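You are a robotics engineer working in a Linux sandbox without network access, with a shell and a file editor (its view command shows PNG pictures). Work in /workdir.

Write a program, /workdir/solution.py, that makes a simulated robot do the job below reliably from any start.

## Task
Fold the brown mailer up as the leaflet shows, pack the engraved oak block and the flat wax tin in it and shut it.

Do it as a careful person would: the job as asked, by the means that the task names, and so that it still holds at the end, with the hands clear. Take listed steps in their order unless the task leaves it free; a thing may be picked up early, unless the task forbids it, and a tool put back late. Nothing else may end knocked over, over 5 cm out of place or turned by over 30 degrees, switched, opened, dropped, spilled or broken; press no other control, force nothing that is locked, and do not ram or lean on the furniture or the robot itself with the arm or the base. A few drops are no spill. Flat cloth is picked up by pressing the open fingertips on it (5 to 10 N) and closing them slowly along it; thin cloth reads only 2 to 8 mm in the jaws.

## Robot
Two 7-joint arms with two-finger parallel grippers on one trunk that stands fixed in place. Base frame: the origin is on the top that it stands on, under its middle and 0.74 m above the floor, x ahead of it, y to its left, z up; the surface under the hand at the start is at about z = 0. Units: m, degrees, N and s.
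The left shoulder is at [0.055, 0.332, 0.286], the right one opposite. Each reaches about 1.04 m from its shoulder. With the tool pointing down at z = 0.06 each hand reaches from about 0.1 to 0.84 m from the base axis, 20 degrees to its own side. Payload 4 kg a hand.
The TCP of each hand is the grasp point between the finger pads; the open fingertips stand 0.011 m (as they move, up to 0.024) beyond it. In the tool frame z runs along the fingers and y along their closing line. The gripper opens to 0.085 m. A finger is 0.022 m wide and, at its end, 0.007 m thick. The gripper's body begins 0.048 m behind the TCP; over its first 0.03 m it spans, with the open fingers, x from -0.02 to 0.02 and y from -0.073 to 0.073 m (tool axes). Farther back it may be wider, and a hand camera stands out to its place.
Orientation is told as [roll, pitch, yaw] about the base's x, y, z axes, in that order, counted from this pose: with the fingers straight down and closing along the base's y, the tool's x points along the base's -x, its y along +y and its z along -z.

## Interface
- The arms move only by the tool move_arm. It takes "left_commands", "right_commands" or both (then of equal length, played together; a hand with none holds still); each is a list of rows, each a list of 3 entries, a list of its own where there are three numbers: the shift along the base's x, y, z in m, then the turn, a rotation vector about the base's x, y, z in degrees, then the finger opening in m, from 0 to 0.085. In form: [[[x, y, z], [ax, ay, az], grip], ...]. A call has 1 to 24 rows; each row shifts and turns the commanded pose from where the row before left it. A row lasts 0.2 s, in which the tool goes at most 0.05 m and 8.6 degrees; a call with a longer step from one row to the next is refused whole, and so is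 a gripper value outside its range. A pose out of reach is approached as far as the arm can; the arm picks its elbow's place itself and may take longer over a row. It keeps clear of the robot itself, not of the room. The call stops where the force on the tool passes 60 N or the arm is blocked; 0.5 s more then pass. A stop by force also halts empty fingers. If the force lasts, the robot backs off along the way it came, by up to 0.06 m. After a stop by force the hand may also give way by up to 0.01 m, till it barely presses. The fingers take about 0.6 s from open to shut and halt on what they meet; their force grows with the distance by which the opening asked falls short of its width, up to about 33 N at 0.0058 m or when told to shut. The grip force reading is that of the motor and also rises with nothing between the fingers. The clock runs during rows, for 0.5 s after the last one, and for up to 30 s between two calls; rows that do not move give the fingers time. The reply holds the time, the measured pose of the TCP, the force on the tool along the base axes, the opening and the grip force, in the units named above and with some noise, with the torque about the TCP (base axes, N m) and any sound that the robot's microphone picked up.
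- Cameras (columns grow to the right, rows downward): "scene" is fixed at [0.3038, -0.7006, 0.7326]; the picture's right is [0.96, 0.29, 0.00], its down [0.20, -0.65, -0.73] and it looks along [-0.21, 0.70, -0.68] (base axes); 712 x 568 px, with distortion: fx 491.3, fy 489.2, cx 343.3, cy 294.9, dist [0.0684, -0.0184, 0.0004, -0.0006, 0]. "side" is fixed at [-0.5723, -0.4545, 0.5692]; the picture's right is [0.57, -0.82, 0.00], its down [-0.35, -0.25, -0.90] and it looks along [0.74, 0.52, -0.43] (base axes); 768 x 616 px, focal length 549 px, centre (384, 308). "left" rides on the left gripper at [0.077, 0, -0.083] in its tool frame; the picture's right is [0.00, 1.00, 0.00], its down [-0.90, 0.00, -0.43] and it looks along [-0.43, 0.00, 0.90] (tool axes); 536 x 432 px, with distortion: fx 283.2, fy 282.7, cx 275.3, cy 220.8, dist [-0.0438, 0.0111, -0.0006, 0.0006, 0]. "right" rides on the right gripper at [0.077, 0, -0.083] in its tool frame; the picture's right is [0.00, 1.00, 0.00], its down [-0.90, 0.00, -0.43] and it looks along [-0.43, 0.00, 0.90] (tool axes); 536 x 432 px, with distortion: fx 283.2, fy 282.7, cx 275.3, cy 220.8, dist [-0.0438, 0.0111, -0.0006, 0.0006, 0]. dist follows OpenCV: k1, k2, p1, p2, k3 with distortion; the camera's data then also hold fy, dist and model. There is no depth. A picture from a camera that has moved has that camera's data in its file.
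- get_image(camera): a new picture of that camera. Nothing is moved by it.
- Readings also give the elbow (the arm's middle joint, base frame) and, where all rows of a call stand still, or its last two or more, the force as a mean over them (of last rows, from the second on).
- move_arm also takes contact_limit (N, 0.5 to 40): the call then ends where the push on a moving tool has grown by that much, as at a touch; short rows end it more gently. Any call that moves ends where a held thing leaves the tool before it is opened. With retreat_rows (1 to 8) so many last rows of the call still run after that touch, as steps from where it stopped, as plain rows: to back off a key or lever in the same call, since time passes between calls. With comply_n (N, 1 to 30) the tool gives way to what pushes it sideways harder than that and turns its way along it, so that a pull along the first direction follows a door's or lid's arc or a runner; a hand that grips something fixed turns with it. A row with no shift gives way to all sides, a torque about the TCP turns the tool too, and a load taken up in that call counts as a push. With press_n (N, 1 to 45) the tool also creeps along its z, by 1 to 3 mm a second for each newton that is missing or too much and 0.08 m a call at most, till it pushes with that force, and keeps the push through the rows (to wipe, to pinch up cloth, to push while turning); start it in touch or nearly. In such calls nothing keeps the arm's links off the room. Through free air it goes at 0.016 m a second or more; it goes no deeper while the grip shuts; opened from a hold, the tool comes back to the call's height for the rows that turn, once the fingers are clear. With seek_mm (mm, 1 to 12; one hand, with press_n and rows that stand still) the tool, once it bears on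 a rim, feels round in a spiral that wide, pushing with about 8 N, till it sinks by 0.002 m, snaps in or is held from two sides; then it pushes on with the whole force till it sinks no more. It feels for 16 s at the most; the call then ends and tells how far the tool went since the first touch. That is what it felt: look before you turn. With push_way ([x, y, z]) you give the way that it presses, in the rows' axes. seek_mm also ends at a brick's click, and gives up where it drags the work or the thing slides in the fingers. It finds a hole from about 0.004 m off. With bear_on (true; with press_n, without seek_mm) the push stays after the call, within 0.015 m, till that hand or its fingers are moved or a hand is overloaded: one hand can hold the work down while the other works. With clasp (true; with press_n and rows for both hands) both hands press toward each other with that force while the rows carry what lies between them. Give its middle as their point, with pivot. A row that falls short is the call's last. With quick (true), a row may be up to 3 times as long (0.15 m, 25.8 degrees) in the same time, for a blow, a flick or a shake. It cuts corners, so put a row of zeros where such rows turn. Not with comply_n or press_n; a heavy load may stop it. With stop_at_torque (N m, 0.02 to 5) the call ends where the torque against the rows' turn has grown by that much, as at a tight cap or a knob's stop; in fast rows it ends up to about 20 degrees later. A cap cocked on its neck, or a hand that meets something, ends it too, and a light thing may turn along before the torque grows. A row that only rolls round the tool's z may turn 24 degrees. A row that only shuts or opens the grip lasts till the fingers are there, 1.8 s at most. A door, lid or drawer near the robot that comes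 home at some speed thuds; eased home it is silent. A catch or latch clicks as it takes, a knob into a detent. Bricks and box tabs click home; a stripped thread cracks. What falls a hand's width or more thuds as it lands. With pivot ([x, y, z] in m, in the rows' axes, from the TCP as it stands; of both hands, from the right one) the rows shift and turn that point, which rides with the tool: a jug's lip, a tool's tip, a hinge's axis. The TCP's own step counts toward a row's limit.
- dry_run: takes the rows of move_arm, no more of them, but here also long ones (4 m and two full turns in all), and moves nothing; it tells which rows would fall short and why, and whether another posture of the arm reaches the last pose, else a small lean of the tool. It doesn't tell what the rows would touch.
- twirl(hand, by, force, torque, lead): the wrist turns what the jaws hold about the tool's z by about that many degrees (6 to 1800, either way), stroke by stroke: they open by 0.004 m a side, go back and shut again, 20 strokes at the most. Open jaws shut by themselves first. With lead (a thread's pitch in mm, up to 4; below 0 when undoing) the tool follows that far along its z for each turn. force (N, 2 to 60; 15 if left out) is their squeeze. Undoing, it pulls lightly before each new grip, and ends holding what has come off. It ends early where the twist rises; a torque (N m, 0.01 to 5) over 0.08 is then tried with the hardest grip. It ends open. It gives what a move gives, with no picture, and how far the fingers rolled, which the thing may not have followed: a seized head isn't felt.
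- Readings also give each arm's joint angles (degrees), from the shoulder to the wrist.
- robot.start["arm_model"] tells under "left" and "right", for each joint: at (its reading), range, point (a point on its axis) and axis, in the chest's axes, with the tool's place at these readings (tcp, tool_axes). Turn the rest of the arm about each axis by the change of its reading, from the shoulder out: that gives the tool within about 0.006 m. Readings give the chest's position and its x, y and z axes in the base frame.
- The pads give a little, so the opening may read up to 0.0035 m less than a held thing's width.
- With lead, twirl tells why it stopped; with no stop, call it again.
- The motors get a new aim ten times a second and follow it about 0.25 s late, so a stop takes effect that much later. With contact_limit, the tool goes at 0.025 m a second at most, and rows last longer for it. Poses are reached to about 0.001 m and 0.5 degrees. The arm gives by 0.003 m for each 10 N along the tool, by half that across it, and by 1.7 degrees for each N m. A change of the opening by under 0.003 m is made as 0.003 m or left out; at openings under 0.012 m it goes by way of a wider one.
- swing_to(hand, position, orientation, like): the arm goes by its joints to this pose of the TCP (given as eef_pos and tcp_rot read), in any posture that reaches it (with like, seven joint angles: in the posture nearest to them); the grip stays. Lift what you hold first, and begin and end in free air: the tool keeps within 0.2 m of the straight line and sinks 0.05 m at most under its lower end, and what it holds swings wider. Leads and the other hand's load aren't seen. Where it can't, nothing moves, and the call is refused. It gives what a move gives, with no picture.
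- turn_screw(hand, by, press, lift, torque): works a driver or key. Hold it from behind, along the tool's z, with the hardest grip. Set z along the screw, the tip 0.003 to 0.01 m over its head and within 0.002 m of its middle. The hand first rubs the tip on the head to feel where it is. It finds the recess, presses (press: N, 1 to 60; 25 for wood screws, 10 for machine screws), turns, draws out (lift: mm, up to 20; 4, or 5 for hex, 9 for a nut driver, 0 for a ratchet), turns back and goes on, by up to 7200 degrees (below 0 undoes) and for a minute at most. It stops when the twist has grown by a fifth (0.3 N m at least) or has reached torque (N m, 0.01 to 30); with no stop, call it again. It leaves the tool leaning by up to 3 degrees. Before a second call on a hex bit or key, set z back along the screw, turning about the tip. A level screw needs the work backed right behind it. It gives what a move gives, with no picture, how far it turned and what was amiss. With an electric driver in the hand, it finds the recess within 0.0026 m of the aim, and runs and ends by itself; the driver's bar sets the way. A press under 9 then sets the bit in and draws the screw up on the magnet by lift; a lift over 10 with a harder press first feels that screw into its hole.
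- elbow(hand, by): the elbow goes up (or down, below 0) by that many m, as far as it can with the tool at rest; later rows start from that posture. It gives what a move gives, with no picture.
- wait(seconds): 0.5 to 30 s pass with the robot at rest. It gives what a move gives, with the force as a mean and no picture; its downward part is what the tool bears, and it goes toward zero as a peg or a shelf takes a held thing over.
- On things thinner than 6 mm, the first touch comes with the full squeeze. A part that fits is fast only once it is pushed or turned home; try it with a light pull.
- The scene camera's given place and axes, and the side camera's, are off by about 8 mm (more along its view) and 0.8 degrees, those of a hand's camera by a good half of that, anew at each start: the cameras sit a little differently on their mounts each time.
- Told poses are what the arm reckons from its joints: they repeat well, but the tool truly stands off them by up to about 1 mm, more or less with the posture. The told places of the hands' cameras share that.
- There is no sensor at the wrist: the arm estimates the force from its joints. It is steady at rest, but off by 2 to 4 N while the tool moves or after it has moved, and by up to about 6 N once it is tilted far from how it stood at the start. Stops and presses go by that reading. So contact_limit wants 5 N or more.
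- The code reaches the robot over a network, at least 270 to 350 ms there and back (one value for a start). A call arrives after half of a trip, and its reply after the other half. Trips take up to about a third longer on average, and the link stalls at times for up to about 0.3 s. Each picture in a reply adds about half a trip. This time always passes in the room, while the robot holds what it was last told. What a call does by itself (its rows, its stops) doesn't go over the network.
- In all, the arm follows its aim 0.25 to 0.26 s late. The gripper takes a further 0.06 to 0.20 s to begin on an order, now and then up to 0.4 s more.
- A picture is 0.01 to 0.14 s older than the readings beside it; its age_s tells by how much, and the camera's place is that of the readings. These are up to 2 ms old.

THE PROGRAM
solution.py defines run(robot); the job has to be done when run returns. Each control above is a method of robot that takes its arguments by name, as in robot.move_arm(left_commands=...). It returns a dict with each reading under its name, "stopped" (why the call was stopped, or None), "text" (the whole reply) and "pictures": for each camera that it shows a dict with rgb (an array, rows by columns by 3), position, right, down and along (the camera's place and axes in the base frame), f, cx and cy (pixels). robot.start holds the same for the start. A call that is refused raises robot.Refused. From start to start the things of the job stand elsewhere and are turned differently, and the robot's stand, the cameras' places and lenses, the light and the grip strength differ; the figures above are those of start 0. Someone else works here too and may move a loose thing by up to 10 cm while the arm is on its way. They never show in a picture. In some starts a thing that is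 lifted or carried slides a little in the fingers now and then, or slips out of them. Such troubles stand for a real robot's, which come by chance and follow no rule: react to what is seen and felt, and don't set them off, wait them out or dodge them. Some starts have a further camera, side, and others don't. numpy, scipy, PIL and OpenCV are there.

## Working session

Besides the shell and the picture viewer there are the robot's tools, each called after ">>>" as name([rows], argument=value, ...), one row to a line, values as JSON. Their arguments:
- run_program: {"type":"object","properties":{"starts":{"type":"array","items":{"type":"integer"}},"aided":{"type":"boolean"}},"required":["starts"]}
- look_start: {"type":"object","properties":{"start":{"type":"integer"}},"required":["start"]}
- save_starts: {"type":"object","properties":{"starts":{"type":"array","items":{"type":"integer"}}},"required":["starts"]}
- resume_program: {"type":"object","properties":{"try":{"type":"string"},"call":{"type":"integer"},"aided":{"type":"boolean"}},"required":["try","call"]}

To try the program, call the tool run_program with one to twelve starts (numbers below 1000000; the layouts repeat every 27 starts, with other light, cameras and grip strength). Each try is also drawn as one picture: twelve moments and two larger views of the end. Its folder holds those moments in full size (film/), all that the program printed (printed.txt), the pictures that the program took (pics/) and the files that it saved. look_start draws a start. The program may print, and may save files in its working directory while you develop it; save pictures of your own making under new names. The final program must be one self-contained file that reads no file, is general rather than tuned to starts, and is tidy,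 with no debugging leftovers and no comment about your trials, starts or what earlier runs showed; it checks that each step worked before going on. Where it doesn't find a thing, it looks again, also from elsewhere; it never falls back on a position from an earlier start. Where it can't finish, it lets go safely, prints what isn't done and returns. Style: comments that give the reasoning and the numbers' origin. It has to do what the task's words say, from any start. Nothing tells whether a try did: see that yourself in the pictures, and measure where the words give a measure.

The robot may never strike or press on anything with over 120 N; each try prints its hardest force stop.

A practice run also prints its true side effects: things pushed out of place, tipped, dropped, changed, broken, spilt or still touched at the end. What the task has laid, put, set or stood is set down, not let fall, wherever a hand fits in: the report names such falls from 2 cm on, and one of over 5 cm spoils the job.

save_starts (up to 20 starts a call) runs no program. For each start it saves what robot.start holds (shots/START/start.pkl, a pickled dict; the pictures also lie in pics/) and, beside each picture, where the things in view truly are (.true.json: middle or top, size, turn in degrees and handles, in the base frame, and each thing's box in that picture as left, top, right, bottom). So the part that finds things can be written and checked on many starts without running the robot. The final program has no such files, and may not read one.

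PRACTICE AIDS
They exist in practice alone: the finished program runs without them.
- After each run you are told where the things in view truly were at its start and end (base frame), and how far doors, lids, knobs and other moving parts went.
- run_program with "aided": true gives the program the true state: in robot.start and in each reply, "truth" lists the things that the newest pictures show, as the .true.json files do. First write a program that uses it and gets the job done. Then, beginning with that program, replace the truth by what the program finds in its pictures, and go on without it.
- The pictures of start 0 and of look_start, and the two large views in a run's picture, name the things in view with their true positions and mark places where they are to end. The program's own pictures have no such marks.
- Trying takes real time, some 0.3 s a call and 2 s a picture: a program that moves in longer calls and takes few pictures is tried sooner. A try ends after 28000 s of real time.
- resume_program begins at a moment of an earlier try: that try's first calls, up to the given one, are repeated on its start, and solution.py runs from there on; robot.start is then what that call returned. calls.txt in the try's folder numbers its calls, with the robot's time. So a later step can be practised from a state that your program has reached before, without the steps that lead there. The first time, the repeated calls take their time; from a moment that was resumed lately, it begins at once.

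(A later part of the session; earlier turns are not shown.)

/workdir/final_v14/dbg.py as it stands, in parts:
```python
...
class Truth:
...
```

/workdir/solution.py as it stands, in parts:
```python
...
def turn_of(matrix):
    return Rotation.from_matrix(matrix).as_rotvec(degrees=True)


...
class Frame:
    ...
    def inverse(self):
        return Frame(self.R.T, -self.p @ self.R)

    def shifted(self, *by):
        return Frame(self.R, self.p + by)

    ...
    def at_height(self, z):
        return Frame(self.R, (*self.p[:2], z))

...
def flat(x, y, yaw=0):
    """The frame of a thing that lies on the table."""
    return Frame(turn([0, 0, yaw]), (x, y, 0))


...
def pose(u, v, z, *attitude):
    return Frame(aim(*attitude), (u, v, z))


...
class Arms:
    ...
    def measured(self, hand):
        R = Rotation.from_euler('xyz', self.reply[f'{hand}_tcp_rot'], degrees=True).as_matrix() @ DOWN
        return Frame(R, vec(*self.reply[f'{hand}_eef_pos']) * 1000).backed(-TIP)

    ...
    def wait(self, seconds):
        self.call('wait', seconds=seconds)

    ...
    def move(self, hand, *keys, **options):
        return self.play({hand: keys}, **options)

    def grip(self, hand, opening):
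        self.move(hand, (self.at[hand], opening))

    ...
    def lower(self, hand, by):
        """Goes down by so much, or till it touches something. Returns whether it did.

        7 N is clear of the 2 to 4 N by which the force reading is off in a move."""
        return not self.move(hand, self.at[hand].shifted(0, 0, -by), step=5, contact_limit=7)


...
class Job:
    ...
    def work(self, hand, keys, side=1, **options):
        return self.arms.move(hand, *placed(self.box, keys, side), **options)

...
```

View /tmp/ends.png

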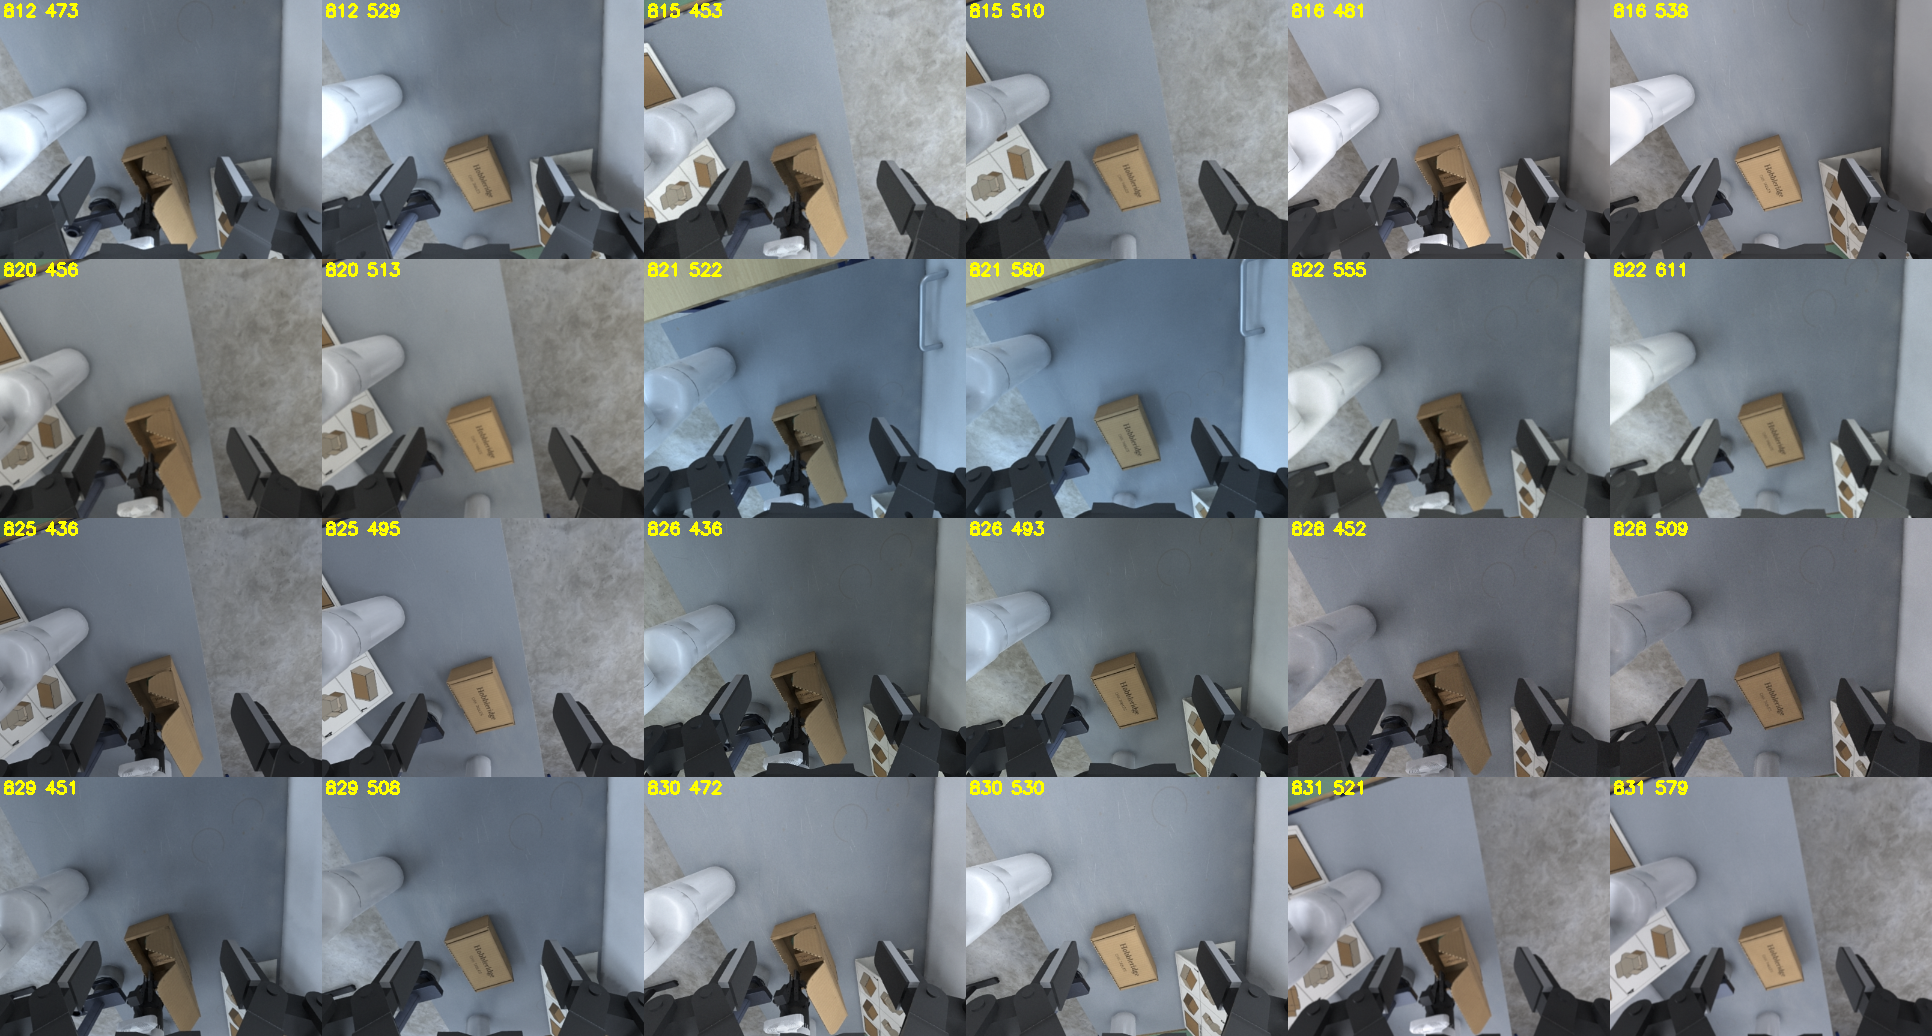

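```bash
cd /workdir && python3 - <<'E'
import cv2,numpy as np
d='runs/106_start822/pics/'
fs=['477_right','478_left','484_left','492_left','501_left','502_right']
ims=[cv2.resize(cv2.imread(d+f+'.png'),(643,518)) for f in fs]
cv2.imwrite('/tmp/a.png',np.vstack([np.hstack(ims[:3]),np.hstack(ims[3:])]))
E
grep -n "SIDE_WALL\|SPRUNG_WALL\|ROLL_STAGES" -A7 final/d_plan.py | head -60; grep -n "def pose" -A14 final/a_geo.py; grep -n "def hold_for" -A32 final/e_job.py; grep -n "def side_stand" -A6 final/d_plan.py
```

```text
224:SIDE_WALL = [(pose(*key), opening) for *key, opening in (
225-    (-9.5, 222.4, 30.3, 20, 31, 65, 0), (-9.2, 200.3, 61.9, 19, 29, 45, 0), (0, 173.3, 85.2, 16, 27, 25, 0),
226-    (0, 142.8, 103.8, 13, 25, 8, 0), (0, 107.5, 112.3, 10, 25, 0, 0), (0, 81.3, 104.3, 6, 25, 0, 20),
227-    (0, 78.5, 79.4, 6, 25, 0, 50), (0, 79, 53.6, 6, 25, 0, 66), (0, 80.6, 36.2, 4, 22, 0, 57),
228-    (0, 85.7, 28.7, 2, 17, 0, 45), (0, 86, 10, 0, 4, 0, 42))]
229-# A panel that has sprung open again stands like a roof. Open fingers take it in and join that path.
230:SPRUNG_WALL = [(pose(*key, 33, 0), 85) for key in ((-20, 118, 130, 18), (-20, 118, 50, 18), (-15, 66, 52, 6))]
231-# What the three creases keep of each stage of the roll; the last is the seated wall.
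232:ROLL_STAGES = ((0, 0, 0), (20, 5, 5), (49, 5, 5), (49, 25, 10), (49, 45, 35), (49, 40, 68), (90, 82, 98))
233-
234-
235-def tray(**angles):
236-    """The panels' frames once the walls stand."""
237-    return folded({'back': 90, **{name.replace('_', ' '): angle for name, angle in angles.items()}})
238-
239-
114:def pose(u, v, z, *attitude):
115-    return Frame(aim(*attitude), (u, v, z))
116-
117-
118-# ---------------------------------------------------------------- the things
119-
120-# The sizes of the things, measured in pictures of them.
121-CARD = 3.0           # thickness
122-HALF_DEPTH = 61.4    # from the middle of the base to the front and back creases
123-WALL = 67.0          # height of a wall, crease to edge
124-LID = 119.5          # lid, from its hinge to the tuck's crease
125-LID_HINGE = HALF_DEPTH + WALL
126-TUCK_HINGE = LID_HINGE + LID
127-BLOCK = (100., 52., 19.)   # length, width, height
128-TIN = (55., 55., 20.)
522:    def hold_for(self, hand, x, y):
523-        """The other hand takes the front wall, well away from the side where this one is to work."""
524-        side = SIDE[hand]
525-        self.hold_at(OTHER[hand], pinch_at(-45, -90).on_side(side), side_stand(side, x, y))
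526-
527-    def fold_ears(self, hand):
528-        """Each ear is held at 145 degrees, so that it springs back to nearly square."""
529-        arms, side = self.arms, SIDE[hand]
530-        self.hold_for(hand, 205, 54)
531-        self.side_look(hand)
532-        arms.grip(hand, 0)
533-        start = eased(hand, self.box @ FRONT_EAR[0].on_side(side))
534-        arms.swing(hand, start.at_height(90))
535-        if not arms.move(hand, start, contact_limit=12):
536-            raise Trouble('the fingers met something on their way behind the front ear')
537-        self.work(hand, FRONT_EAR[1:], side, step=15)
538-        arms.wait(4)
539-        away = FRONT_EAR[-2:3:-1] + [pose(-15, 135, 32, 0, 0, 30), pose(-10, 140, 100, 0, 0, 30)]
540-        self.work(hand, away, side, step=20)
541-        for part, step in ((BACK_EAR[:4], 25), (BACK_EAR[4:], 15)):
542-            stands = [side_stand(side, *at) for at, _ in part]
543-            arms.play({hand: [eased(hand, stand @ key.on_side(side)) for stand, (_, key) in zip(stands, part)],
544-                       self.holder: [stand @ self.grip for stand in stands]}, step)
545-            self.box = stands[-1]
546-        arms.wait(4)
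547-        away = [BACK_EAR[-2][1], BACK_EAR[-3][1], pose(0, 140, 40, 5, 15, 125), pose(-10, 150, 130, 5, 10, 100)]
548-        arms.move(hand, *[eased(hand, key) for key in placed(self.box, away, side)], step=20)
549-        self.check_pinch()
550-        ears = (f'{hand} front ear', f'{hand} back ear')
551-        self.angles.update(dict.fromkeys(ears, 85))
552-        self.side_look(hand, *[angles_of(ear, (85, 5, -20, -45)) for ear in ears])
553-        if min(self.angles[ear] for ear in ears) < 85:
554-            raise Trouble('an ear did not stay in')
17:def side_stand(side, x, y):
18-    """For work on one side, the mailer stands toward the other."""
19-    return flat(x, -side * y)
20-
21-
22-def between(start, end, share, turned):
23-    return flat(*(start.p + share * (end.p - start.p))[:2], start.yaw + share * turned)
```

View /tmp/a.png

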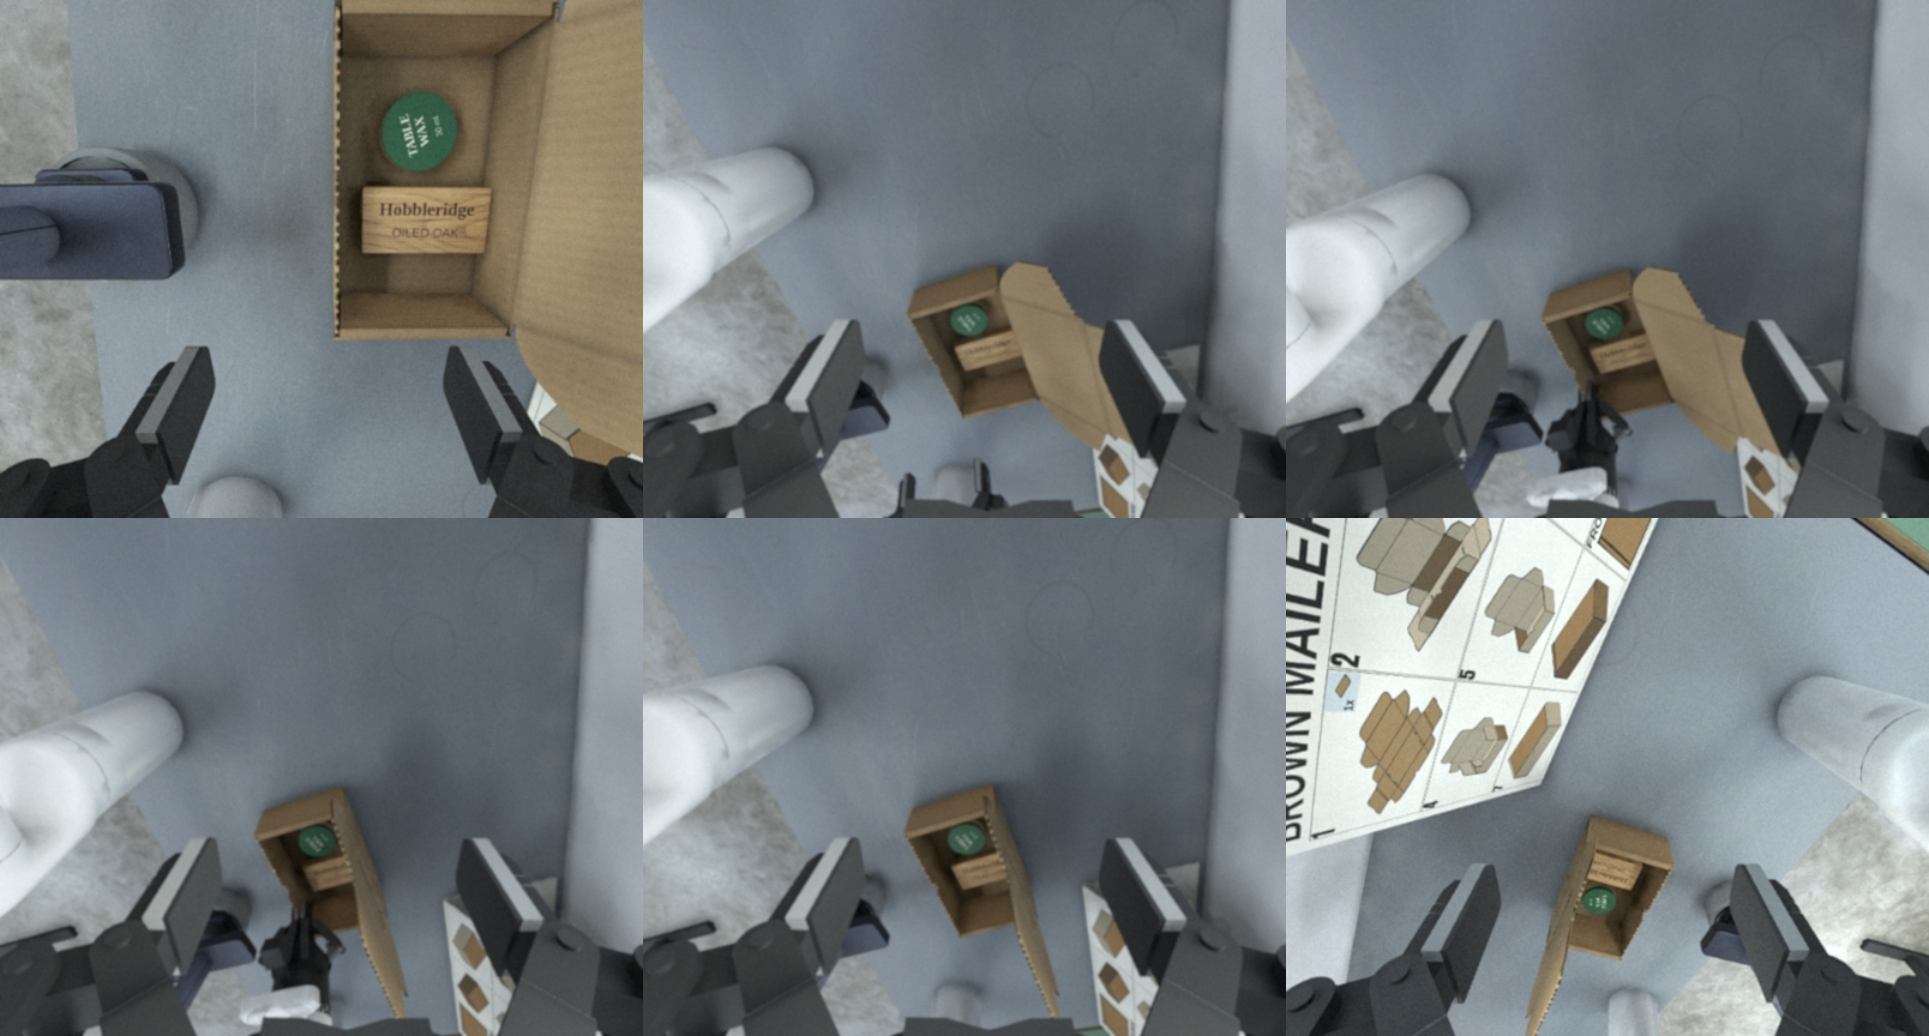

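```bash
cd /workdir && ls runs/*/log.txt | tail -30 | tr '\n' ' '; echo; for f in $(grep -l "roll the left wall" runs/09*/log.txt runs/08*/log.txt | tail -3); do echo "#### $f"; awk '/^== .*roll the/{p=1} /^== .*pack the block/{p=0} p' $f | cut -c1-220 | tail -75; done | head -120; cat final/harness.py
```

```text
runs/091_start22/log.txt runs/092_start28/log.txt runs/092_start29/log.txt runs/092_start31/log.txt runs/092_start32/log.txt runs/092_start35/log.txt runs/092_start47/log.txt runs/092_start49/log.txt runs/092_start53/log.txt runs/092_start60/log.txt runs/092_start64/log.txt runs/092_start66/log.txt runs/092_start75/log.txt runs/094_start29/log.txt runs/095_start109/log.txt runs/095_start125/log.txt runs/095_start137/log.txt runs/095_start138/log.txt runs/095_start141/log.txt runs/095_start142/log.txt runs/095_start145/log.txt runs/095_start146/log.txt runs/095_start149/log.txt runs/095_start150/log.txt runs/095_start153/log.txt runs/095_start154/log.txt runs/096_start146/log.txt runs/097_start146/log.txt runs/098_start146/log.txt runs/099_start146/log.txt 
#### runs/086_start24/log.txt
== 7 roll the right wall over call 261 t 765.5
 >carry c261 (232.0,66.0,0.0)
 look r 0s  c266 t774 (232.0,66.4,-0.0) front=89 back=82 lid=-38 | err(0.4,0.0,-0.0) true 
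   call 282 force {'left': array([ 3.1, -2.9, -1.3]), 'right': array([-1.5,  0.2, 32. ])}
   call 286 move_arm: stopped in row 6 (right hand): the held thing left the tool; the commanded pose is now the measured one []
   call 287 move_arm: None ['heard: click, click']
== 8 roll the left wall over call 290 t 829.7
 >pinch c290 right [-61.4 -45.    5. ] -90
 look rl 0s  c301 t855 (232.5,65.5,-0.4) lid=-40 | err(2.0,0.2,-0.4) true back=88 rbe=90 ri=92 rt=88 ro=90 rfe=90
 >carry c304 (232.0,-66.0,0.0)
 look l 0s  c308 t875 (232.0,-64.5,0.0) lid=-39 | err(0.4,0.1,0.0) true 
   call 322 move_arm: stopped in row 5 (left hand): the held thing left the tool; the commanded pose is now the measured one []
   call 325 force {'left': array([-4.3,  0.6, 33. ]), 'right': array([ 0.9,  1. , -0.2])}
   call 329 move_arm: stopped in row 7 (left hand): the held thing left the tool; the commanded pose is now the measured one ['heard: click, click']
#### runs/086_start25/log.txt
== 7 roll the right wall over call 212 t 633.5
 >carry c212 (232.0,66.0,0.0)
 look r 0s  c217 t642 (232.0,66.0,0.0) front=89 back=83 lid=-40 | err(1.4,0.2,0.0) true 
   call 231 move_arm: stopped in row 5 (right hand): the held thing left the tool; the commanded pose is now the measured one []
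   call 234 move_arm: stopped in row 9 (right hand): the held thing left the tool; the commanded pose is now the measured one ['heard: click, click']
== 8 roll the left wall over call 238 t 688.9
 >pinch c238 right [-61.4 -45.    5. ] -90
 look rl 0s  c249 t714 (233.5,66.0,0.4) lid=-40 | err(2.0,-0.0,0.4) true back=88 rbe=90 ri=90 ro=90 rt=90 rfe=90
 >carry c252 (232.0,-66.0,0.0)
 look l 0s  c256 t734 (232.0,-64.9,0.0) lid=-40 | err(0.4,0.7,0.0) true 
   call 270 move_arm: stopped in row 5 (left hand): the held thing left the tool; the commanded pose is now the measured one []
   call 273 move_arm: None ['heard: click, click']
#### runs/086_start26/log.txt
== 7 roll the right wall over call 296 t 886.9
 >carry c296 (232.0,66.0,0.0)
 look r 0s  c301 t896 (232.0,66.8,0.0) front=89 back=83 lid=-40 | err(-0.4,-1.4,0.0) true 
   call 317 move_arm: stopped in row 10 (right hand): the held thing left the tool; the commanded pose is now the measured one []
   call 318 move_arm: None ['heard: click, click']
== 8 roll the left wall over call 321 t 940.7
 >pinch c321 right [-61.4 -45.    5. ] -90
 look rl 0s  c332 t966 (229.8,65.7,-0.1) lid=-40 | err(-2.4,-2.4,-0.1) true back=88 rbe=90 ri=89 rt=90 ro=90 rfe=90
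 >carry c335 (232.0,-66.0,0.0)
 look l 0s  c339 t985 (232.0,-64.8,0.0) lid=-38 | err(-0.4,-1.4,0.0) true 
   call 353 move_arm: stopped in row 5 (left hand): the held thing left the tool; the commanded pose is now the measured one []
   call 356 force {'left': array([ 0.2,  3.4, 38. ]), 'right': array([ 0.3, -2. , -2.8])}
   call 357 force {'left': array([ 3.3,  1.3, 33.9]), 'right': array([-0.8, -1.5, -1.5])}
   call 360 force {'left': array([ 1.8,  0.7, 33.9]), 'right': array([ 1. , -0.9, -2.3])}
   call 361 force {'left': array([ 1.7,  0.9, 33.3]), 'right': array([ 1.2, -1. , -2.3])}
   call 364 move_arm: stopped in row 10 (left hand): the held thing left the tool; the commanded pose is now the measured one ['heard: click, click']
import pickle, base64, zlib, time, traceback
class Counted:
    def __init__(s,robot): s.r=robot; s.n=0; s.start=robot.start; s.Refused=robot.Refused; s.truth=Truth(robot); s.t=robot.start['t']
    def __getattr__(s,k):
        def f(**kw):
            s.n+=1; r=getattr(s.r,k)(**kw); s.t=r.get('t',s.t)
            if r.get('truth') and k=='get_image': s.truth.take(r['truth'])
            if r.get('stopped') or 'heard' in r.get('text','') or 'out of reach' in r.get('text',''):
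                LOG(f'   call {s.n} {k}:',str(r.get('stopped'))[:110],[l for l in r['text'].split('\n') if l.startswith('heard')])
            if k in('move_arm','wait'):
                F={h:vec(*r[h+'_force']) for h in SIDE}
                if max(np.linalg.norm(x) for x in F.values())>32: LOG(f'   call {s.n} force',F)
            return r
        return f
def LOG(*a):
    with open('log.txt','a') as f: print(*a,file=f)
def fa(A,keys=None): return ' '.join(f"{''.join(w[0] for w in k.split()) if ' ' in k else k}={A[k]:.0f}" for k in (keys or A) if k in A and (keys or abs(A[k])>4))
KEEP=('box','angles','loose','items','table','holder','grip')
def dump(job):
    fr=lambda x:('F',x.R.tolist(),x.p.tolist()) if isinstance(x,Frame) else {k:fr(v) for k,v in x.items()} if isinstance(x,dict) else x
    return fr({'job':{k:getattr(job,k) for k in KEEP+tuple(k for k in vars(job) if k not in KEEP+('arms','eyes') and not callable(getattr(job,k)))},'mount':job.eyes.mount,'table':job.eyes.table,'at':job.arms.at,'opening':job.arms.opening})
def undump(job,d):
    fr=lambda x:Frame(np.array(x[1]),x[2]) if isinstance(x,tuple) and len(x)==3 and isinstance(x[0],str) else {k:fr(v) for k,v in x.items()} if isinstance(x,dict) else x
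    d=fr(d); vars(job).update(d['job']); job.eyes.mount=d['mount']; job.eyes.table=d['table']; job.arms.at=d['at']; job.arms.opening=d['opening']
def run(robot):
    rb=Counted(robot); job=Job(rb); T=rb.truth; first=0; cnt=[0]
    for (t,k),blob in sorted(RESUME.items(),key=lambda x:abs(x[0][0]-robot.start['t']))[:1]:
        if abs(t-robot.start['t'])<5: undump(job,pickle.loads(zlib.decompress(base64.b64decode(blob)))); first=k
    view=job.eyes.view
    def view2(hand):
        v=view(hand); v.n=rb.n
        with open(f'view_{rb.n:03d}.pkl','wb') as f: pickle.dump(dict(hand=hand,balls=np.vstack([TRUNK]+[job.arms.balls(h) for h in SIDE]),state=dump(job)|{'job':{k:x for k,x in dump(job)['job'].items() if k!='table'}},pic={k:x for k,x in rb.last.items() if k!='rgb'},jpg=cv2.imencode('.png',np.uint8(rb.last['rgb']))[1],truth=(T.M and numbers_of(T.M),dict(T.ang),{k:x for k,x in T.things.items() if k.startswith(('engr','flat'))})),f)
        return v
    gi=rb.get_image
    def get_image(**kw): r=gi(**kw); rb.last=r['pictures'][kw['camera']]; return r
    rb.get_image=get_image; job.eyes.view=view2
    last={}
    def report(tag):
        s=f' {tag} c{rb.n} t{rb.t:.0f} {fm(job.box)} {fa(job.angles,job.loose) if job.loose else ""}'
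        if T.M: e=T.M.inverse()@job.box; s+=f' | err{fm(e)} true {fa(T.ang,[k for k in T.ang if abs(T.ang[k]-last.get(k,0))>2.5] or [0])}'; last.update({k:x for k,x in T.ang.items() if abs(x-last.get(k,0))>2.5})
        LOG(s)
    look=job.look
    def look2(*a,**k):
        t=time.process_time()
        try: return look(*a,**k)
        finally: report(f'look {"".join(h[0] for h in a)} {time.process_time()-t:.0f}s '+' '.join('['+fa(job.angles,list(o[0]))+'|'+fa(T.ang,list(o[0]))+']' for o in k.get('choices',())))
    job.look=look2; fi=job.eyes.find_item
    def fi2(name,v,m):
        r=fi(name,v,m); x=T.things.get({'block':'engraved oak block','tin':'flat wax tin'}[name])
        LOG('  item',name,f'c{rb.n}',r and fm(r),x and f"| true {vec(*x['centre'])*1000} {x['yaw']}"); return r
    job.eyes.find_item=fi2
    for nm in('draw_blank','pinch','park','carry','lift_lid'):
        def w(*a,f=getattr(job,nm),nm=nm):
            LOG(f' >{nm} c{rb.n}',*([a[0],a[1].p,round(a[1].yaw)] if nm=='pinch' else [fm(a[-1])] if nm=='carry' else a)); return f(*a)
        setattr(job,nm,w)
    fe=job.feel_edge
    def fe2(h,b):
        w=job.work; F0=job.arms.force(h); B=job.box; out=[]
        def w2(*a,**k): r=w(*a,**k); out.append(np.round(B.R.T@(job.arms.force(h)-F0))[::2].tolist()); return r
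        job.work=w2
        try: fe(h,b)
        finally: job.work=w; LOG('  feel',out,'holder',B.R.T@job.arms.force(OTHER[h]),T.M and fm(T.M.inverse()@job.box))
    job.feel_edge=fe2
    global print
    bo=job.back_off
    def back_off():
        LOG('!! trouble at call',rb.n,traceback.format_exc(limit=0).strip() if False else ''); cnt[0]+=1
        if cnt[0]>MAXTROUBLE: raise SystemExit
        bo()
    job.back_off=back_off
    try:
      for k,(what,step) in enumerate(job.steps()):
        if k<first: continue
        LOG(f'== {k} {what} call {rb.n} t {rb.t}')
        pickle.dump((rb.t,dump(job)),open(f'state_{k}.pkl','wb'))
        if k>=first+NSTEPS or k>LAST: break
        if not job.attempt(what,step): LOG('GAVE UP'); break
        if k==0: report('found')
      else: print('DONE')
    except SystemExit: pass
    except Exception: LOG(traceback.format_exc()); print(traceback.format_exc()[-600:])
    LOG('end call',rb.n,'t',rb.t)
```

```bash
cd /workdir && grep -n wait runs/106_start828/calls.txt | head -20; sed -n 255,300p runs/106_start828/calls.txt | tr '\n' ';'; echo; cat final/dbg.py; sed -n 95,116p final/a_geo.py; sed -n '/def side_look/,/def hold_for/p' final/e_job.py
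```

```text
71:71 217.3 s wait
74:74 229.7 s wait
119:119 365.9 s wait
134:134 402.1 s wait
136:136 407.0 s wait
138:138 411.9 s wait
140:140 420.9 s wait
170:170 499.2 s wait
174:174 515.1 s wait
202:202 591.3 s wait
206:206 606.8 s wait
236:236 676.3 s wait
276:276 768.8 s wait
335:335 949.4 s wait
356:356 1021.9 s wait
381:381 1083.4 s wait
394:394 1125.7 s wait
417:417 1187.4 s wait
445:445 1249.6 s wait
255 725.3 s swing_to;256 725.7 s get_image;257 727.8 s move_arm;258 734.5 s swing_to;259 736.1 s move_arm;260 737.7 s move_arm;261 740.3 s move_arm;262 742.2 s move_arm;263 746.1 s move_arm;264 747.7 s move_arm;265 749.5 s move_arm;266 750.9 s move_arm;267 752.3 s move_arm;268 754.2 s move_arm;269 755.4 s move_arm;270 757.1 s move_arm;271 758.2 s move_arm;272 759.7 s move_arm;273 761.4 s move_arm;274 763.5 s move_arm;275 765.9 s move_arm;276 768.8 s wait;277 770.8 s move_arm;278 772.7 s move_arm;279 775.8 s swing_to;280 777.5 s move_arm;281 780.4 s swing_to;282 782.8 s move_arm;283 784.3 s move_arm;284 785.9 s move_arm;285 788.9 s swing_to;286 790.6 s move_arm;287 794.8 s swing_to;288 798.1 s swing_to;289 800.9 s swing_to;290 804.1 s swing_to;291 804.4 s get_image;292 806.4 s move_arm;293 809.1 s move_arm;294 811.0 s move_arm;295 816.8 s move_arm;296 821.0 s move_arm;297 821.3 s get_image;298 822.7 s move_arm;299 828.2 s move_arm;300 829.4 s move_arm;
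np.set_printoptions(suppress=True,precision=1,linewidth=200)
SHORT={'front wall':'front','back wall':'back','lid':'lid','tuck flap':'tuck'}
for a in SIDE:
    for k,v in(('front ear','front ear'),('back ear','back ear'),('outer wall','outer'),('wall top','top'),('inner wall','inner'),('lid wing','wing')): SHORT[a+' '+k]=a+' '+v
class Truth:
    def __init__(s,robot): s.robot=robot; s.ang={}; s.things={}; s.M=None
    def take(s,lst):
        th={x['name']:x for x in lst}; s.things.update(th); s.new={}
        for k,x in th.items():
            if 'now' in x and k[13:] in SHORT: s.new[SHORT[k[13:]]]=x['now']
        s.ang.update(s.new); m=th.get('brown mailer')
        if m:
            yaw=m['yaw']+90; c=vec(*m['centre'])*1000
            A=[(0,0)];B=[c[:2]]
            for k,x in th.items():
                if 'pivot' in x and k[13:] in('left outer wall','right outer wall','back wall','front wall'):
                    A.append(PANELS[SHORT[k[13:]]][1]); B.append(vec(*x['pivot'][:2])*1000)
            A=np.array(A,float);B=np.array(B)
            s.M=flat(*(B-A@turn([0,0,yaw])[:2,:2].T).mean(0),yaw)
        return s.M
    def __call__(s,cam='scene'): return s.take(s.robot.get_image(camera=cam)['truth'])
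def fm(M): return f'({M.p[0]:.1f},{M.p[1]:.1f},{M.yaw:.1f})'
def st(arms,M,h,tag=''):
    r=arms.reply; T=arms.measured(h)
    print(tag,h[0],r['t'],M.inverse()(T.p),'F',M.R.T@vec(*r[h+'_force']),'g',round(arms.width(h),1),'q',[round(x) for x in r[h+'_joint angles']],r['stopped'] or '')

    @property
    def yaw(self):
        return bearing(self.R[:, 0])


def flat(x, y, yaw=0):
    """The frame of a thing that lies on the table."""
    return Frame(turn([0, 0, yaw]), (x, y, 0))


def aim(lean_u=0, lean_v=0, camera=180):
    """Tool axes: the wrist leans toward +u and +v, the camera stands out toward that bearing."""
    z = -unit([np.tan(np.radians(lean_u)), np.tan(np.radians(lean_v)), 1])
    x = vec(cosd(camera), sind(camera), 0)
    x[2] = -(x @ z) / z[2]
    return axes(z, x)


def pose(u, v, z, *attitude):
    return Frame(aim(*attitude), (u, v, z))

    def side_look(self, hand, *choices):
        self.approach(hand, pose(-12, 135, 185, 0, 0, 90), SIDE[hand], choices)

    def hold_for(self, hand, x, y):
```

```bash
cd /workdir && cat > /tmp/mk.py <<'E'
import sys,ast
src='\n\n'.join(open(f'/workdir/final/{f}.py').read().strip('\n')+'\n' for f in('a_geo','b_arms','c_eyes','d_plan','e_job','dbg'))+'\n'+open(sys.argv[1]).read()
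ast.parse(src); open('/workdir/solution.py','w').write(src)
E
cat > /tmp/s1.py <<'E'
def run(robot):
    job=Job(robot); arms=job.arms; T=Truth(robot); M=T('scene'); print(fm(M))
    job.box=flat(232,66); hand='right'; side=-1
    def rep(tag):
        T('scene'); T('right'); off=arms.at[hand].inverse()@arms.measured(hand)
        st(arms,job.box,hand,tag); print('    off',off.p,turn_of(off.R),'top',T.ang.get('right top'),T.ang.get('right inner'),T.ang.get('right outer'),'clicks',arms.clicks,fm(T.M),'mom',arms.reply['right_moment'])
    rep('start')
    astride=pose(30,100,21,-28,0,0)
    job.work(hand,[(astride.shifted(0,-3,0),18)],side,step=8); rep('a')
    job.work(hand,[(astride,0)],side); rep('b')
    job.work(hand,[astride.at_height(13)],side,step=2); rep('c')
    arms.grip(hand,9); rep('d')
    job.work(hand,[astride.at_height(1)],side,step=2); rep('e')
    arms.wait(2); rep('f')
    job.work(hand,[(astride.at_height(28),40)],side,step=5); rep('g')
    job.work(hand,[pose(10,101,90,-10,0,0),pose(0,98,130,0,0,0)],side); rep('h')
    for v in (100,):
        job.work(hand,[(pose(0,v,90,0,0,0),0)],side); rep('i')
        job.work(hand,[pose(0,v,76,0,0,0)],side); print(arms.lower(hand,15)); rep('touch')
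        for dz in (-5,-4,-3):
            arms.move(hand,arms.at[hand].shifted(0,0,dz),step=3); arms.wait(1); rep('press')
        job.work(hand,[pose(0,v,90,0,0,0)],side); arms.wait(1); rep('up')
E
python3 /tmp/mk.py /tmp/s1.py
```

```text
(no output)
```

>>> resume_program(try="106_start828", call=230, aided=true)

```text
start 828: the program ran to its end; ended at 711 s after 50 calls; force stops 0; side effects: sample mailer front is still touched; picture: runs/107_start828/film.png
truly, at the start (base frame, m): brown mailer middle [0.213, 0.086, 0.002], turned -98.0 degrees; engraved oak block middle [0.358, 0.3, 0.01], turned 38.0 degrees; brown mailer inside top [0.217, 0.086, 0.003], turned -98.0 degrees; flat wax tin middle [0.078, -0.214, 0.01], turned -113.0 degrees; brown mailer right lid wing middle [0.384, -0.055, 0.002], turned to 0.0 degrees (shut 90.0, open 0.0); brown mailer lid middle [0.4, 0.061, 0.002], turned to -0.0 degrees (shut 90.0, open 0.0); brown mailer right back ear middle [0.289, -0.053, 0.002], turned to 0.0 degrees (shut 90.0, open 0.0); brown mailer back wall middle [0.307, 0.074, 0.002], turned to -0.0 degrees (shut 90.0, open 0.0); brown mailer tuck flap middle [0.489, 0.049, 0.002], turned to -0.0 degrees (shut 90.0, open 0.0); brown mailer right outer wall middle [0.194, -0.049, 0.002], turned to 0.0 degrees (shut 90.0, open 0.0); brown mailer left lid wing middle [0.416, 0.177, 0.002], turned to 0.0 degrees (shut 90.0, open 0.0); brown mailer right wall top middle [0.189, -0.086, 0.002], turned to 0.0 degrees (shut 90.0, open 0.0); brown mailer left back ear middle [0.323, 0.2, 0.002], turned to 0.0 degrees (shut 90.0, open 0.0); brown mailer right inner wall middle [0.185, -0.122, 0.002], turned to 0.0 degrees (shut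 90.0, open 0.0); mailer leaflet middle [0.43, -0.322, 0.133], turned -99.0 degrees; brown mailer left inner wall middle [0.241, 0.295, 0.002], turned to 0.0 degrees (shut 90.0, open 0.0)
truly, at the end (base frame, m): brown mailer middle [0.231, 0.07, 0.002], turned -90.0 degrees; engraved oak block middle [0.273, 0.485, 0.01], turned 45.0 degrees; brown mailer inside top [0.235, 0.07, 0.003], turned -90.0 degrees; flat wax tin middle [0.16, 0.57, 0.01], turned -127.0 degrees; brown mailer front wall middle [0.169, 0.07, 0.035], turned to 89.9 degrees (shut 90.0, open 0.0); brown mailer right wall top middle [0.231, -0.03, 0.069], turned to 85.0 degrees (shut 90.0, open 0.0); brown mailer left front ear middle [0.197, 0.172, 0.034], turned to 85.0 degrees (shut 90.0, open 0.0); brown mailer right inner wall middle [0.231, -0.026, 0.036], turned to 94.3 degrees (shut 90.0, open 0.0); brown mailer right outer wall middle [0.231, -0.033, 0.035], turned to 89.6 degrees (shut 90.0, open 0.0); brown mailer right back ear middle [0.266, -0.03, 0.035], turned to 89.5 degrees (shut 90.0, open 0.0); brown mailer right front ear middle [0.197, -0.03, 0.034], turned to 89.5 degrees (shut 90.0, open 0.0); brown mailer right lid wing middle [0.336, -0.047, 0.113], turned to -0.0 degrees (shut 90.0, open 0.0); brown mailer left back ear middle [0.266, 0.173, 0.035], turned to 83.4 degrees (shut 90.0, open 0.0); brown mailer left outer wall middle [0.231, 0.207, 0.002], turned to 0.5 degrees (shut 90.0, open 0.0); brown mailer back wall middle [0.294, 0.07, 0.035], turned to 87.9 degrees (shut 90.0, open 0.0); brown mailer lid middle [0.335, 0.07, 0.113], turned to -40.4 degrees (shut 90.0, open 0.0)
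truly, parts that move: brown mailer right lid wing turns from 90 (shut) to 0 (open) degrees: 0 at the start, 0 to 0 on the way, -0 at the end; brown mailer lid turns from 90 (shut) to 0 (open) degrees: -0 at the start, -88 to 107.2 on the way, -40.4 at the end; brown mailer right back ear turns from 90 (shut) to 0 (open) degrees: 0 at the start, -77.6 to 143.5 on the way, 89.5 at the end; brown mailer back wall turns from 90 (shut) to 0 (open) degrees: -0 at the start, -0.8 to 162 on the way, 87.9 at the end; brown mailer tuck flap turns from 90 (shut) to 0 (open) degrees: -0 at the start, -0.6 to 6.7 on the way, -0.5 at the end; brown mailer right outer wall turns from 90 (shut) to 0 (open) degrees: 0 at the start, 0 to 90.4 on the way, 89.6 at the end; brown mailer left lid wing turns from 90 (shut) to 0 (open) degrees: 0 at the start, -0.9 to 0.5 on the way, 0.4 at the end; brown mailer right wall top turns from 90 (shut) to 0 (open) degrees: 0 at the start, 0 to 85.2 on the way, 85 at the end
 off [ 3.2 -1.7 -7.2] [0.2 0.3 0.3] top 59.4 120.2 90.4 clicks 0 (231.2,68.6,0.0) mom [-0.43, -0.15, 0.07]
d r 674.5 [ 29.3 -97.2  20.7] F [-1.6 -1.1  0.4] g 9.2 q [114, 44, 46, 135, -25, 6, -54] 
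    off [ 3.  -2.8 -7.2] [-0.   0.1  0.3] top 60.2 119.4 90.4 clicks 0 (230.6,69.6,0.0) mom [-0.06, -0.3, 0.16]
e r 678.5 [ 28.8 -97.5  12.3] F [-1.9 -1.9 31.8] g 9.2 q [110, 43, 41, 136, -10, 3, -69] 
    off [  4.2  -2.5 -10.5] [ 0.5 -0.8  0.2] top 72.3 107.8 90.1 clicks 0 (230.6,69.4,0.0) mom [-0.16, 0.36, 0.2]
f r 682.4 [ 28.7 -97.5  10.5] F [-2.6 -0.9 26.6] g 9.7 q [110, 44, 41, 136, -10, 3, -69] 
    off [ 3.3 -2.5 -9. ] [ 0.5 -1.   0.2] top 85.2 95.2 89.7 clicks 2 (230.6,69.6,0.0) mom [-0.18, 0.21, 0.14]
g r 685.5 [  29.9 -100.    28.7] F [-1.  -2.2  0.2] g 39.9 q [113, 42, 45, 136, -9, 6, -68] 
    off [ 0.3  0.  -0.6] [ 0.1 -0.1 -0.3] top 85.1 94.3 89.6 clicks 2 (230.8,70.0,0.0) mom [0.03, -0.4, -0.02]
h r 688.3 [  0.1 -98.5 131.5] F [ 0.2 -1.1  1.2] g 39.9 q [80, 17, 26, 119, -10, 45, -48] 
    off [ 0.1  0.5 -1.5] [ 0.   0.3 -0.2] top 85.1 94.3 89.6 clicks 2 (230.8,70.0,0.0) mom [0.09, 0.06, -0.14]
i r 690.7 [   0.1 -100.1   90.6] F [-1.9 -1.9  1.6] g 0.0 q [78, 22, 23, 123, -14, 37, -45] 
    off [ 0.1  0.1 -0.6] [ 0.   0.2 -0.2] top 85.1 94.3 89.6 clicks 2 (230.8,70.0,0.0) mom [0.05, -0.36, 0.17]
True
touch r 694.4 [  0.1 -99.8  70.3] F [-2.  -1.2  3.5] g 0.0 q [76, 25, 21, 124, -16, 34, -43] stopped in row 3 (right hand): the force on the tool changed by as much as was asked; the commanded pose now lies on the row's line, as far along as the tool got
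    off [0. 0. 0.] [0. 0. 0.] top 85.1 94.3 89.6 clicks 2 (230.8,70.2,0.0) mom [-0.02, -0.28, 0.0]
press r 698.4 [  0.2 -99.4  69.8] F [-2.6 -1.3 13.3] g 0.0 q [76, 25, 21, 124, -16, 33, -43] 
    off [ 0.2 -0.4 -4.5] [ 0.2  0.1 -0. ] top 85.1 94.3 89.9 clicks 2 (230.8,70.2,0.0) mom [0.0, -0.3, 0.02]
press r 702.5 [  0.2 -98.5  69.3] F [-3.5 -2.9 20.9] g 0.0 q [76, 25, 21, 124, -16, 33, -43] 
    off [ 0.1 -1.2 -8. ] [ 0.3  0.  -0. ] top 85.1 94.3 90.4 clicks 2 (230.8,70.2,0.0) mom [0.03, -0.33, 0.05]
press r 706.3 [  0.3 -98.4  69.2] F [-4.1 -4.4 28.6] g 0.0 q [76, 25, 21, 124, -16, 33, -42] 
    off [  0.2  -1.4 -10.9] [0.4 0.  0. ] top 85.1 94.3 90.4 clicks 2 (230.8,70.2,0.0) mom [0.0, -0.26, 0.05]
up r 710.2 [  -0.4 -100.5   89.7] F [-0.4 -1.5 -0.6] g 0.0 q [77, 22, 22, 123, -14, 37, -44] 
    off [-0.4  0.5  0.3] [ 0.2 -0.2 -0.2] top 85.0 94.3 89.6 clicks 2 (230.8,70.0,0.0) mom [0.11, -0.1, -0.21]
```

```bash
cd /workdir && cp solution_106.py solution.py; cat runs/107*/printed.txt | cut -c1-230
```

```text
(231.2,68.4,-1.0)
start r 662.7 [ -0.  -93.3  15.5] F [-1.2  1.4  0.1] g 17.6 q [75, 34, 21, 125, -28, 25, -33] 
    off [0. 0. 0.] [0. 0. 0.] top 56.2 109.4 89.5 clicks 0 (230.8,68.6,-1.0) mom [-0.04, -0.15, -0.2]
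a r 665.9 [ 29.5 -96.   21.9] F [-3.   0.9  1.6] g 18.1 q [114, 43, 46, 135, -25, 5, -54] 
    off [ 0. -1. -1.] [ 0.4 -0.1 -0.1] top 55.6 118.8 90.2 clicks 0 (231.2,69.8,0.0) mom [-0.27, -0.3, 0.12]
b r 668.4 [ 29.9 -99.   21.8] F [-2.7  3.7  0.5] g 9.2 q [114, 44, 46, 135, -25, 6, -54] 
    off [ 0.3 -1.  -0.8] [-0.1  0.  -0.1] top 58.1 121.4 90.4 clicks 0 (231.4,68.0,0.0) mom [-0.51, -0.2, -0.1]
c r 671.0 [ 29.5 -98.3  20.9] F [-3.4  0.9 19.8] g 9.2 q [114, 44, 46, 136, -25, 5, -54] 
    off [ 3.2 -1.7 -7.2] [0.2 0.3 0.3] top 59.4 120.2 90.4 clicks 0 (231.2,68.6,0.0) mom [-0.43, -0.15, 0.07]
d r 674.5 [ 29.3 -97.2  20.7] F [-1.6 -1.1  0.4] g 9.2 q [114, 44, 46, 135, -25, 6, -54] 
    off [ 3.  -2.8 -7.2] [-0.   0.1  0.3] top 60.2 119.4 90.4 clicks 0 (230.6,69.6,0.0) mom [-0.06, -0.3, 0.16]
e r 678.5 [ 28.8 -97.5  12.3] F [-1.9 -1.9 31.8] g 9.2 q [110, 43, 41, 136, -10, 3, -69] 
    off [  4.2  -2.5 -10.5] [ 0.5 -0.8  0.2] top 72.3 107.8 90.1 clicks 0 (230.6,69.4,0.0) mom [-0.16, 0.36, 0.2]
f r 682.4 [ 28.7 -97.5  10.5] F [-2.6 -0.9 26.6] g 9.7 q [110, 44, 41, 136, -10, 3, -69] 
    off [ 3.3 -2.5 -9. ] [ 0.5 -1.   0.2] top 85.2 95.2 89.7 clicks 2 (230.6,69.6,0.0) mom [-0.18, 0.21, 0.14]
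g r 685.5 [  29.9 -100.    28.7] F [-1.  -2.2  0.2] g 39.9 q [113, 42, 45, 136, -9, 6, -68] 
    off [ 0.3  0.  -0.6] [ 0.1 -0.1 -0.3] top 85.1 94.3 89.6 clicks 2 (230.8,70.0,0.0) mom [0.03, -0.4, -0.02]
h r 688.3 [  0.1 -98.5 131.5] F [ 0.2 -1.1  1.2] g 39.9 q [80, 17, 26, 119, -10, 45, -48] 
    off [ 0.1  0.5 -1.5] [ 0.   0.3 -0.2] top 85.1 94.3 89.6 clicks 2 (230.8,70.0,0.0) mom [0.09, 0.06, -0.14]
i r 690.7 [   0.1 -100.1   90.6] F [-1.9 -1.9  1.6] g 0.0 q [78, 22, 23, 123, -14, 37, -45] 
    off [ 0.1  0.1 -0.6] [ 0.   0.2 -0.2] top 85.1 94.3 89.6 clicks 2 (230.8,70.0,0.0) mom [0.05, -0.36, 0.17]
True
touch r 694.4 [  0.1 -99.8  70.3] F [-2.  -1.2  3.5] g 0.0 q [76, 25, 21, 124, -16, 34, -43] stopped in row 3 (right hand): the force on the tool changed by as much as was asked; the commanded pose now lies on the row's line, as f
    off [0. 0. 0.] [0. 0. 0.] top 85.1 94.3 89.6 clicks 2 (230.8,70.2,0.0) mom [-0.02, -0.28, 0.0]
press r 698.4 [  0.2 -99.4  69.8] F [-2.6 -1.3 13.3] g 0.0 q [76, 25, 21, 124, -16, 33, -43] 
    off [ 0.2 -0.4 -4.5] [ 0.2  0.1 -0. ] top 85.1 94.3 89.9 clicks 2 (230.8,70.2,0.0) mom [0.0, -0.3, 0.02]
press r 702.5 [  0.2 -98.5  69.3] F [-3.5 -2.9 20.9] g 0.0 q [76, 25, 21, 124, -16, 33, -43] 
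    off [ 0.1 -1.2 -8. ] [ 0.3  0.  -0. ] top 85.1 94.3 90.4 clicks 2 (230.8,70.2,0.0) mom [0.03, -0.33, 0.05]
press r 706.3 [  0.3 -98.4  69.2] F [-4.1 -4.4 28.6] g 0.0 q [76, 25, 21, 124, -16, 33, -42] 
    off [  0.2  -1.4 -10.9] [0.4 0.  0. ] top 85.1 94.3 90.4 clicks 2 (230.8,70.2,0.0) mom [0.0, -0.26, 0.05]
up r 710.2 [  -0.4 -100.5   89.7] F [-0.4 -1.5 -0.6] g 0.0 q [77, 22, 22, 123, -14, 37, -44] 
    off [-0.4  0.5  0.3] [ 0.2 -0.2 -0.2] top 85.0 94.3 89.6 clicks 2 (230.8,70.0,0.0) mom [0.11, -0.1, -0.21]
```

```bash
cd /workdir && python3 - <<'E'
s=open('/tmp/s1.py').read()
s=s.replace("for v in (100,):","for v in (96,93,91,89,87):").replace("for dz in (-5,-4,-3):","for dz in (-5,-4):").replace("rep('i')","").replace("; rep('a')","").replace("; rep('b')","").replace("; rep('c')","").replace("; rep('d')","").replace("; rep('e')","").replace("; rep('g')","").replace("; rep('touch')","")
open('/tmp/s2.py','w').write(s)
E
python3 /tmp/mk.py /tmp/s2.py
```

```text
(no output)
```

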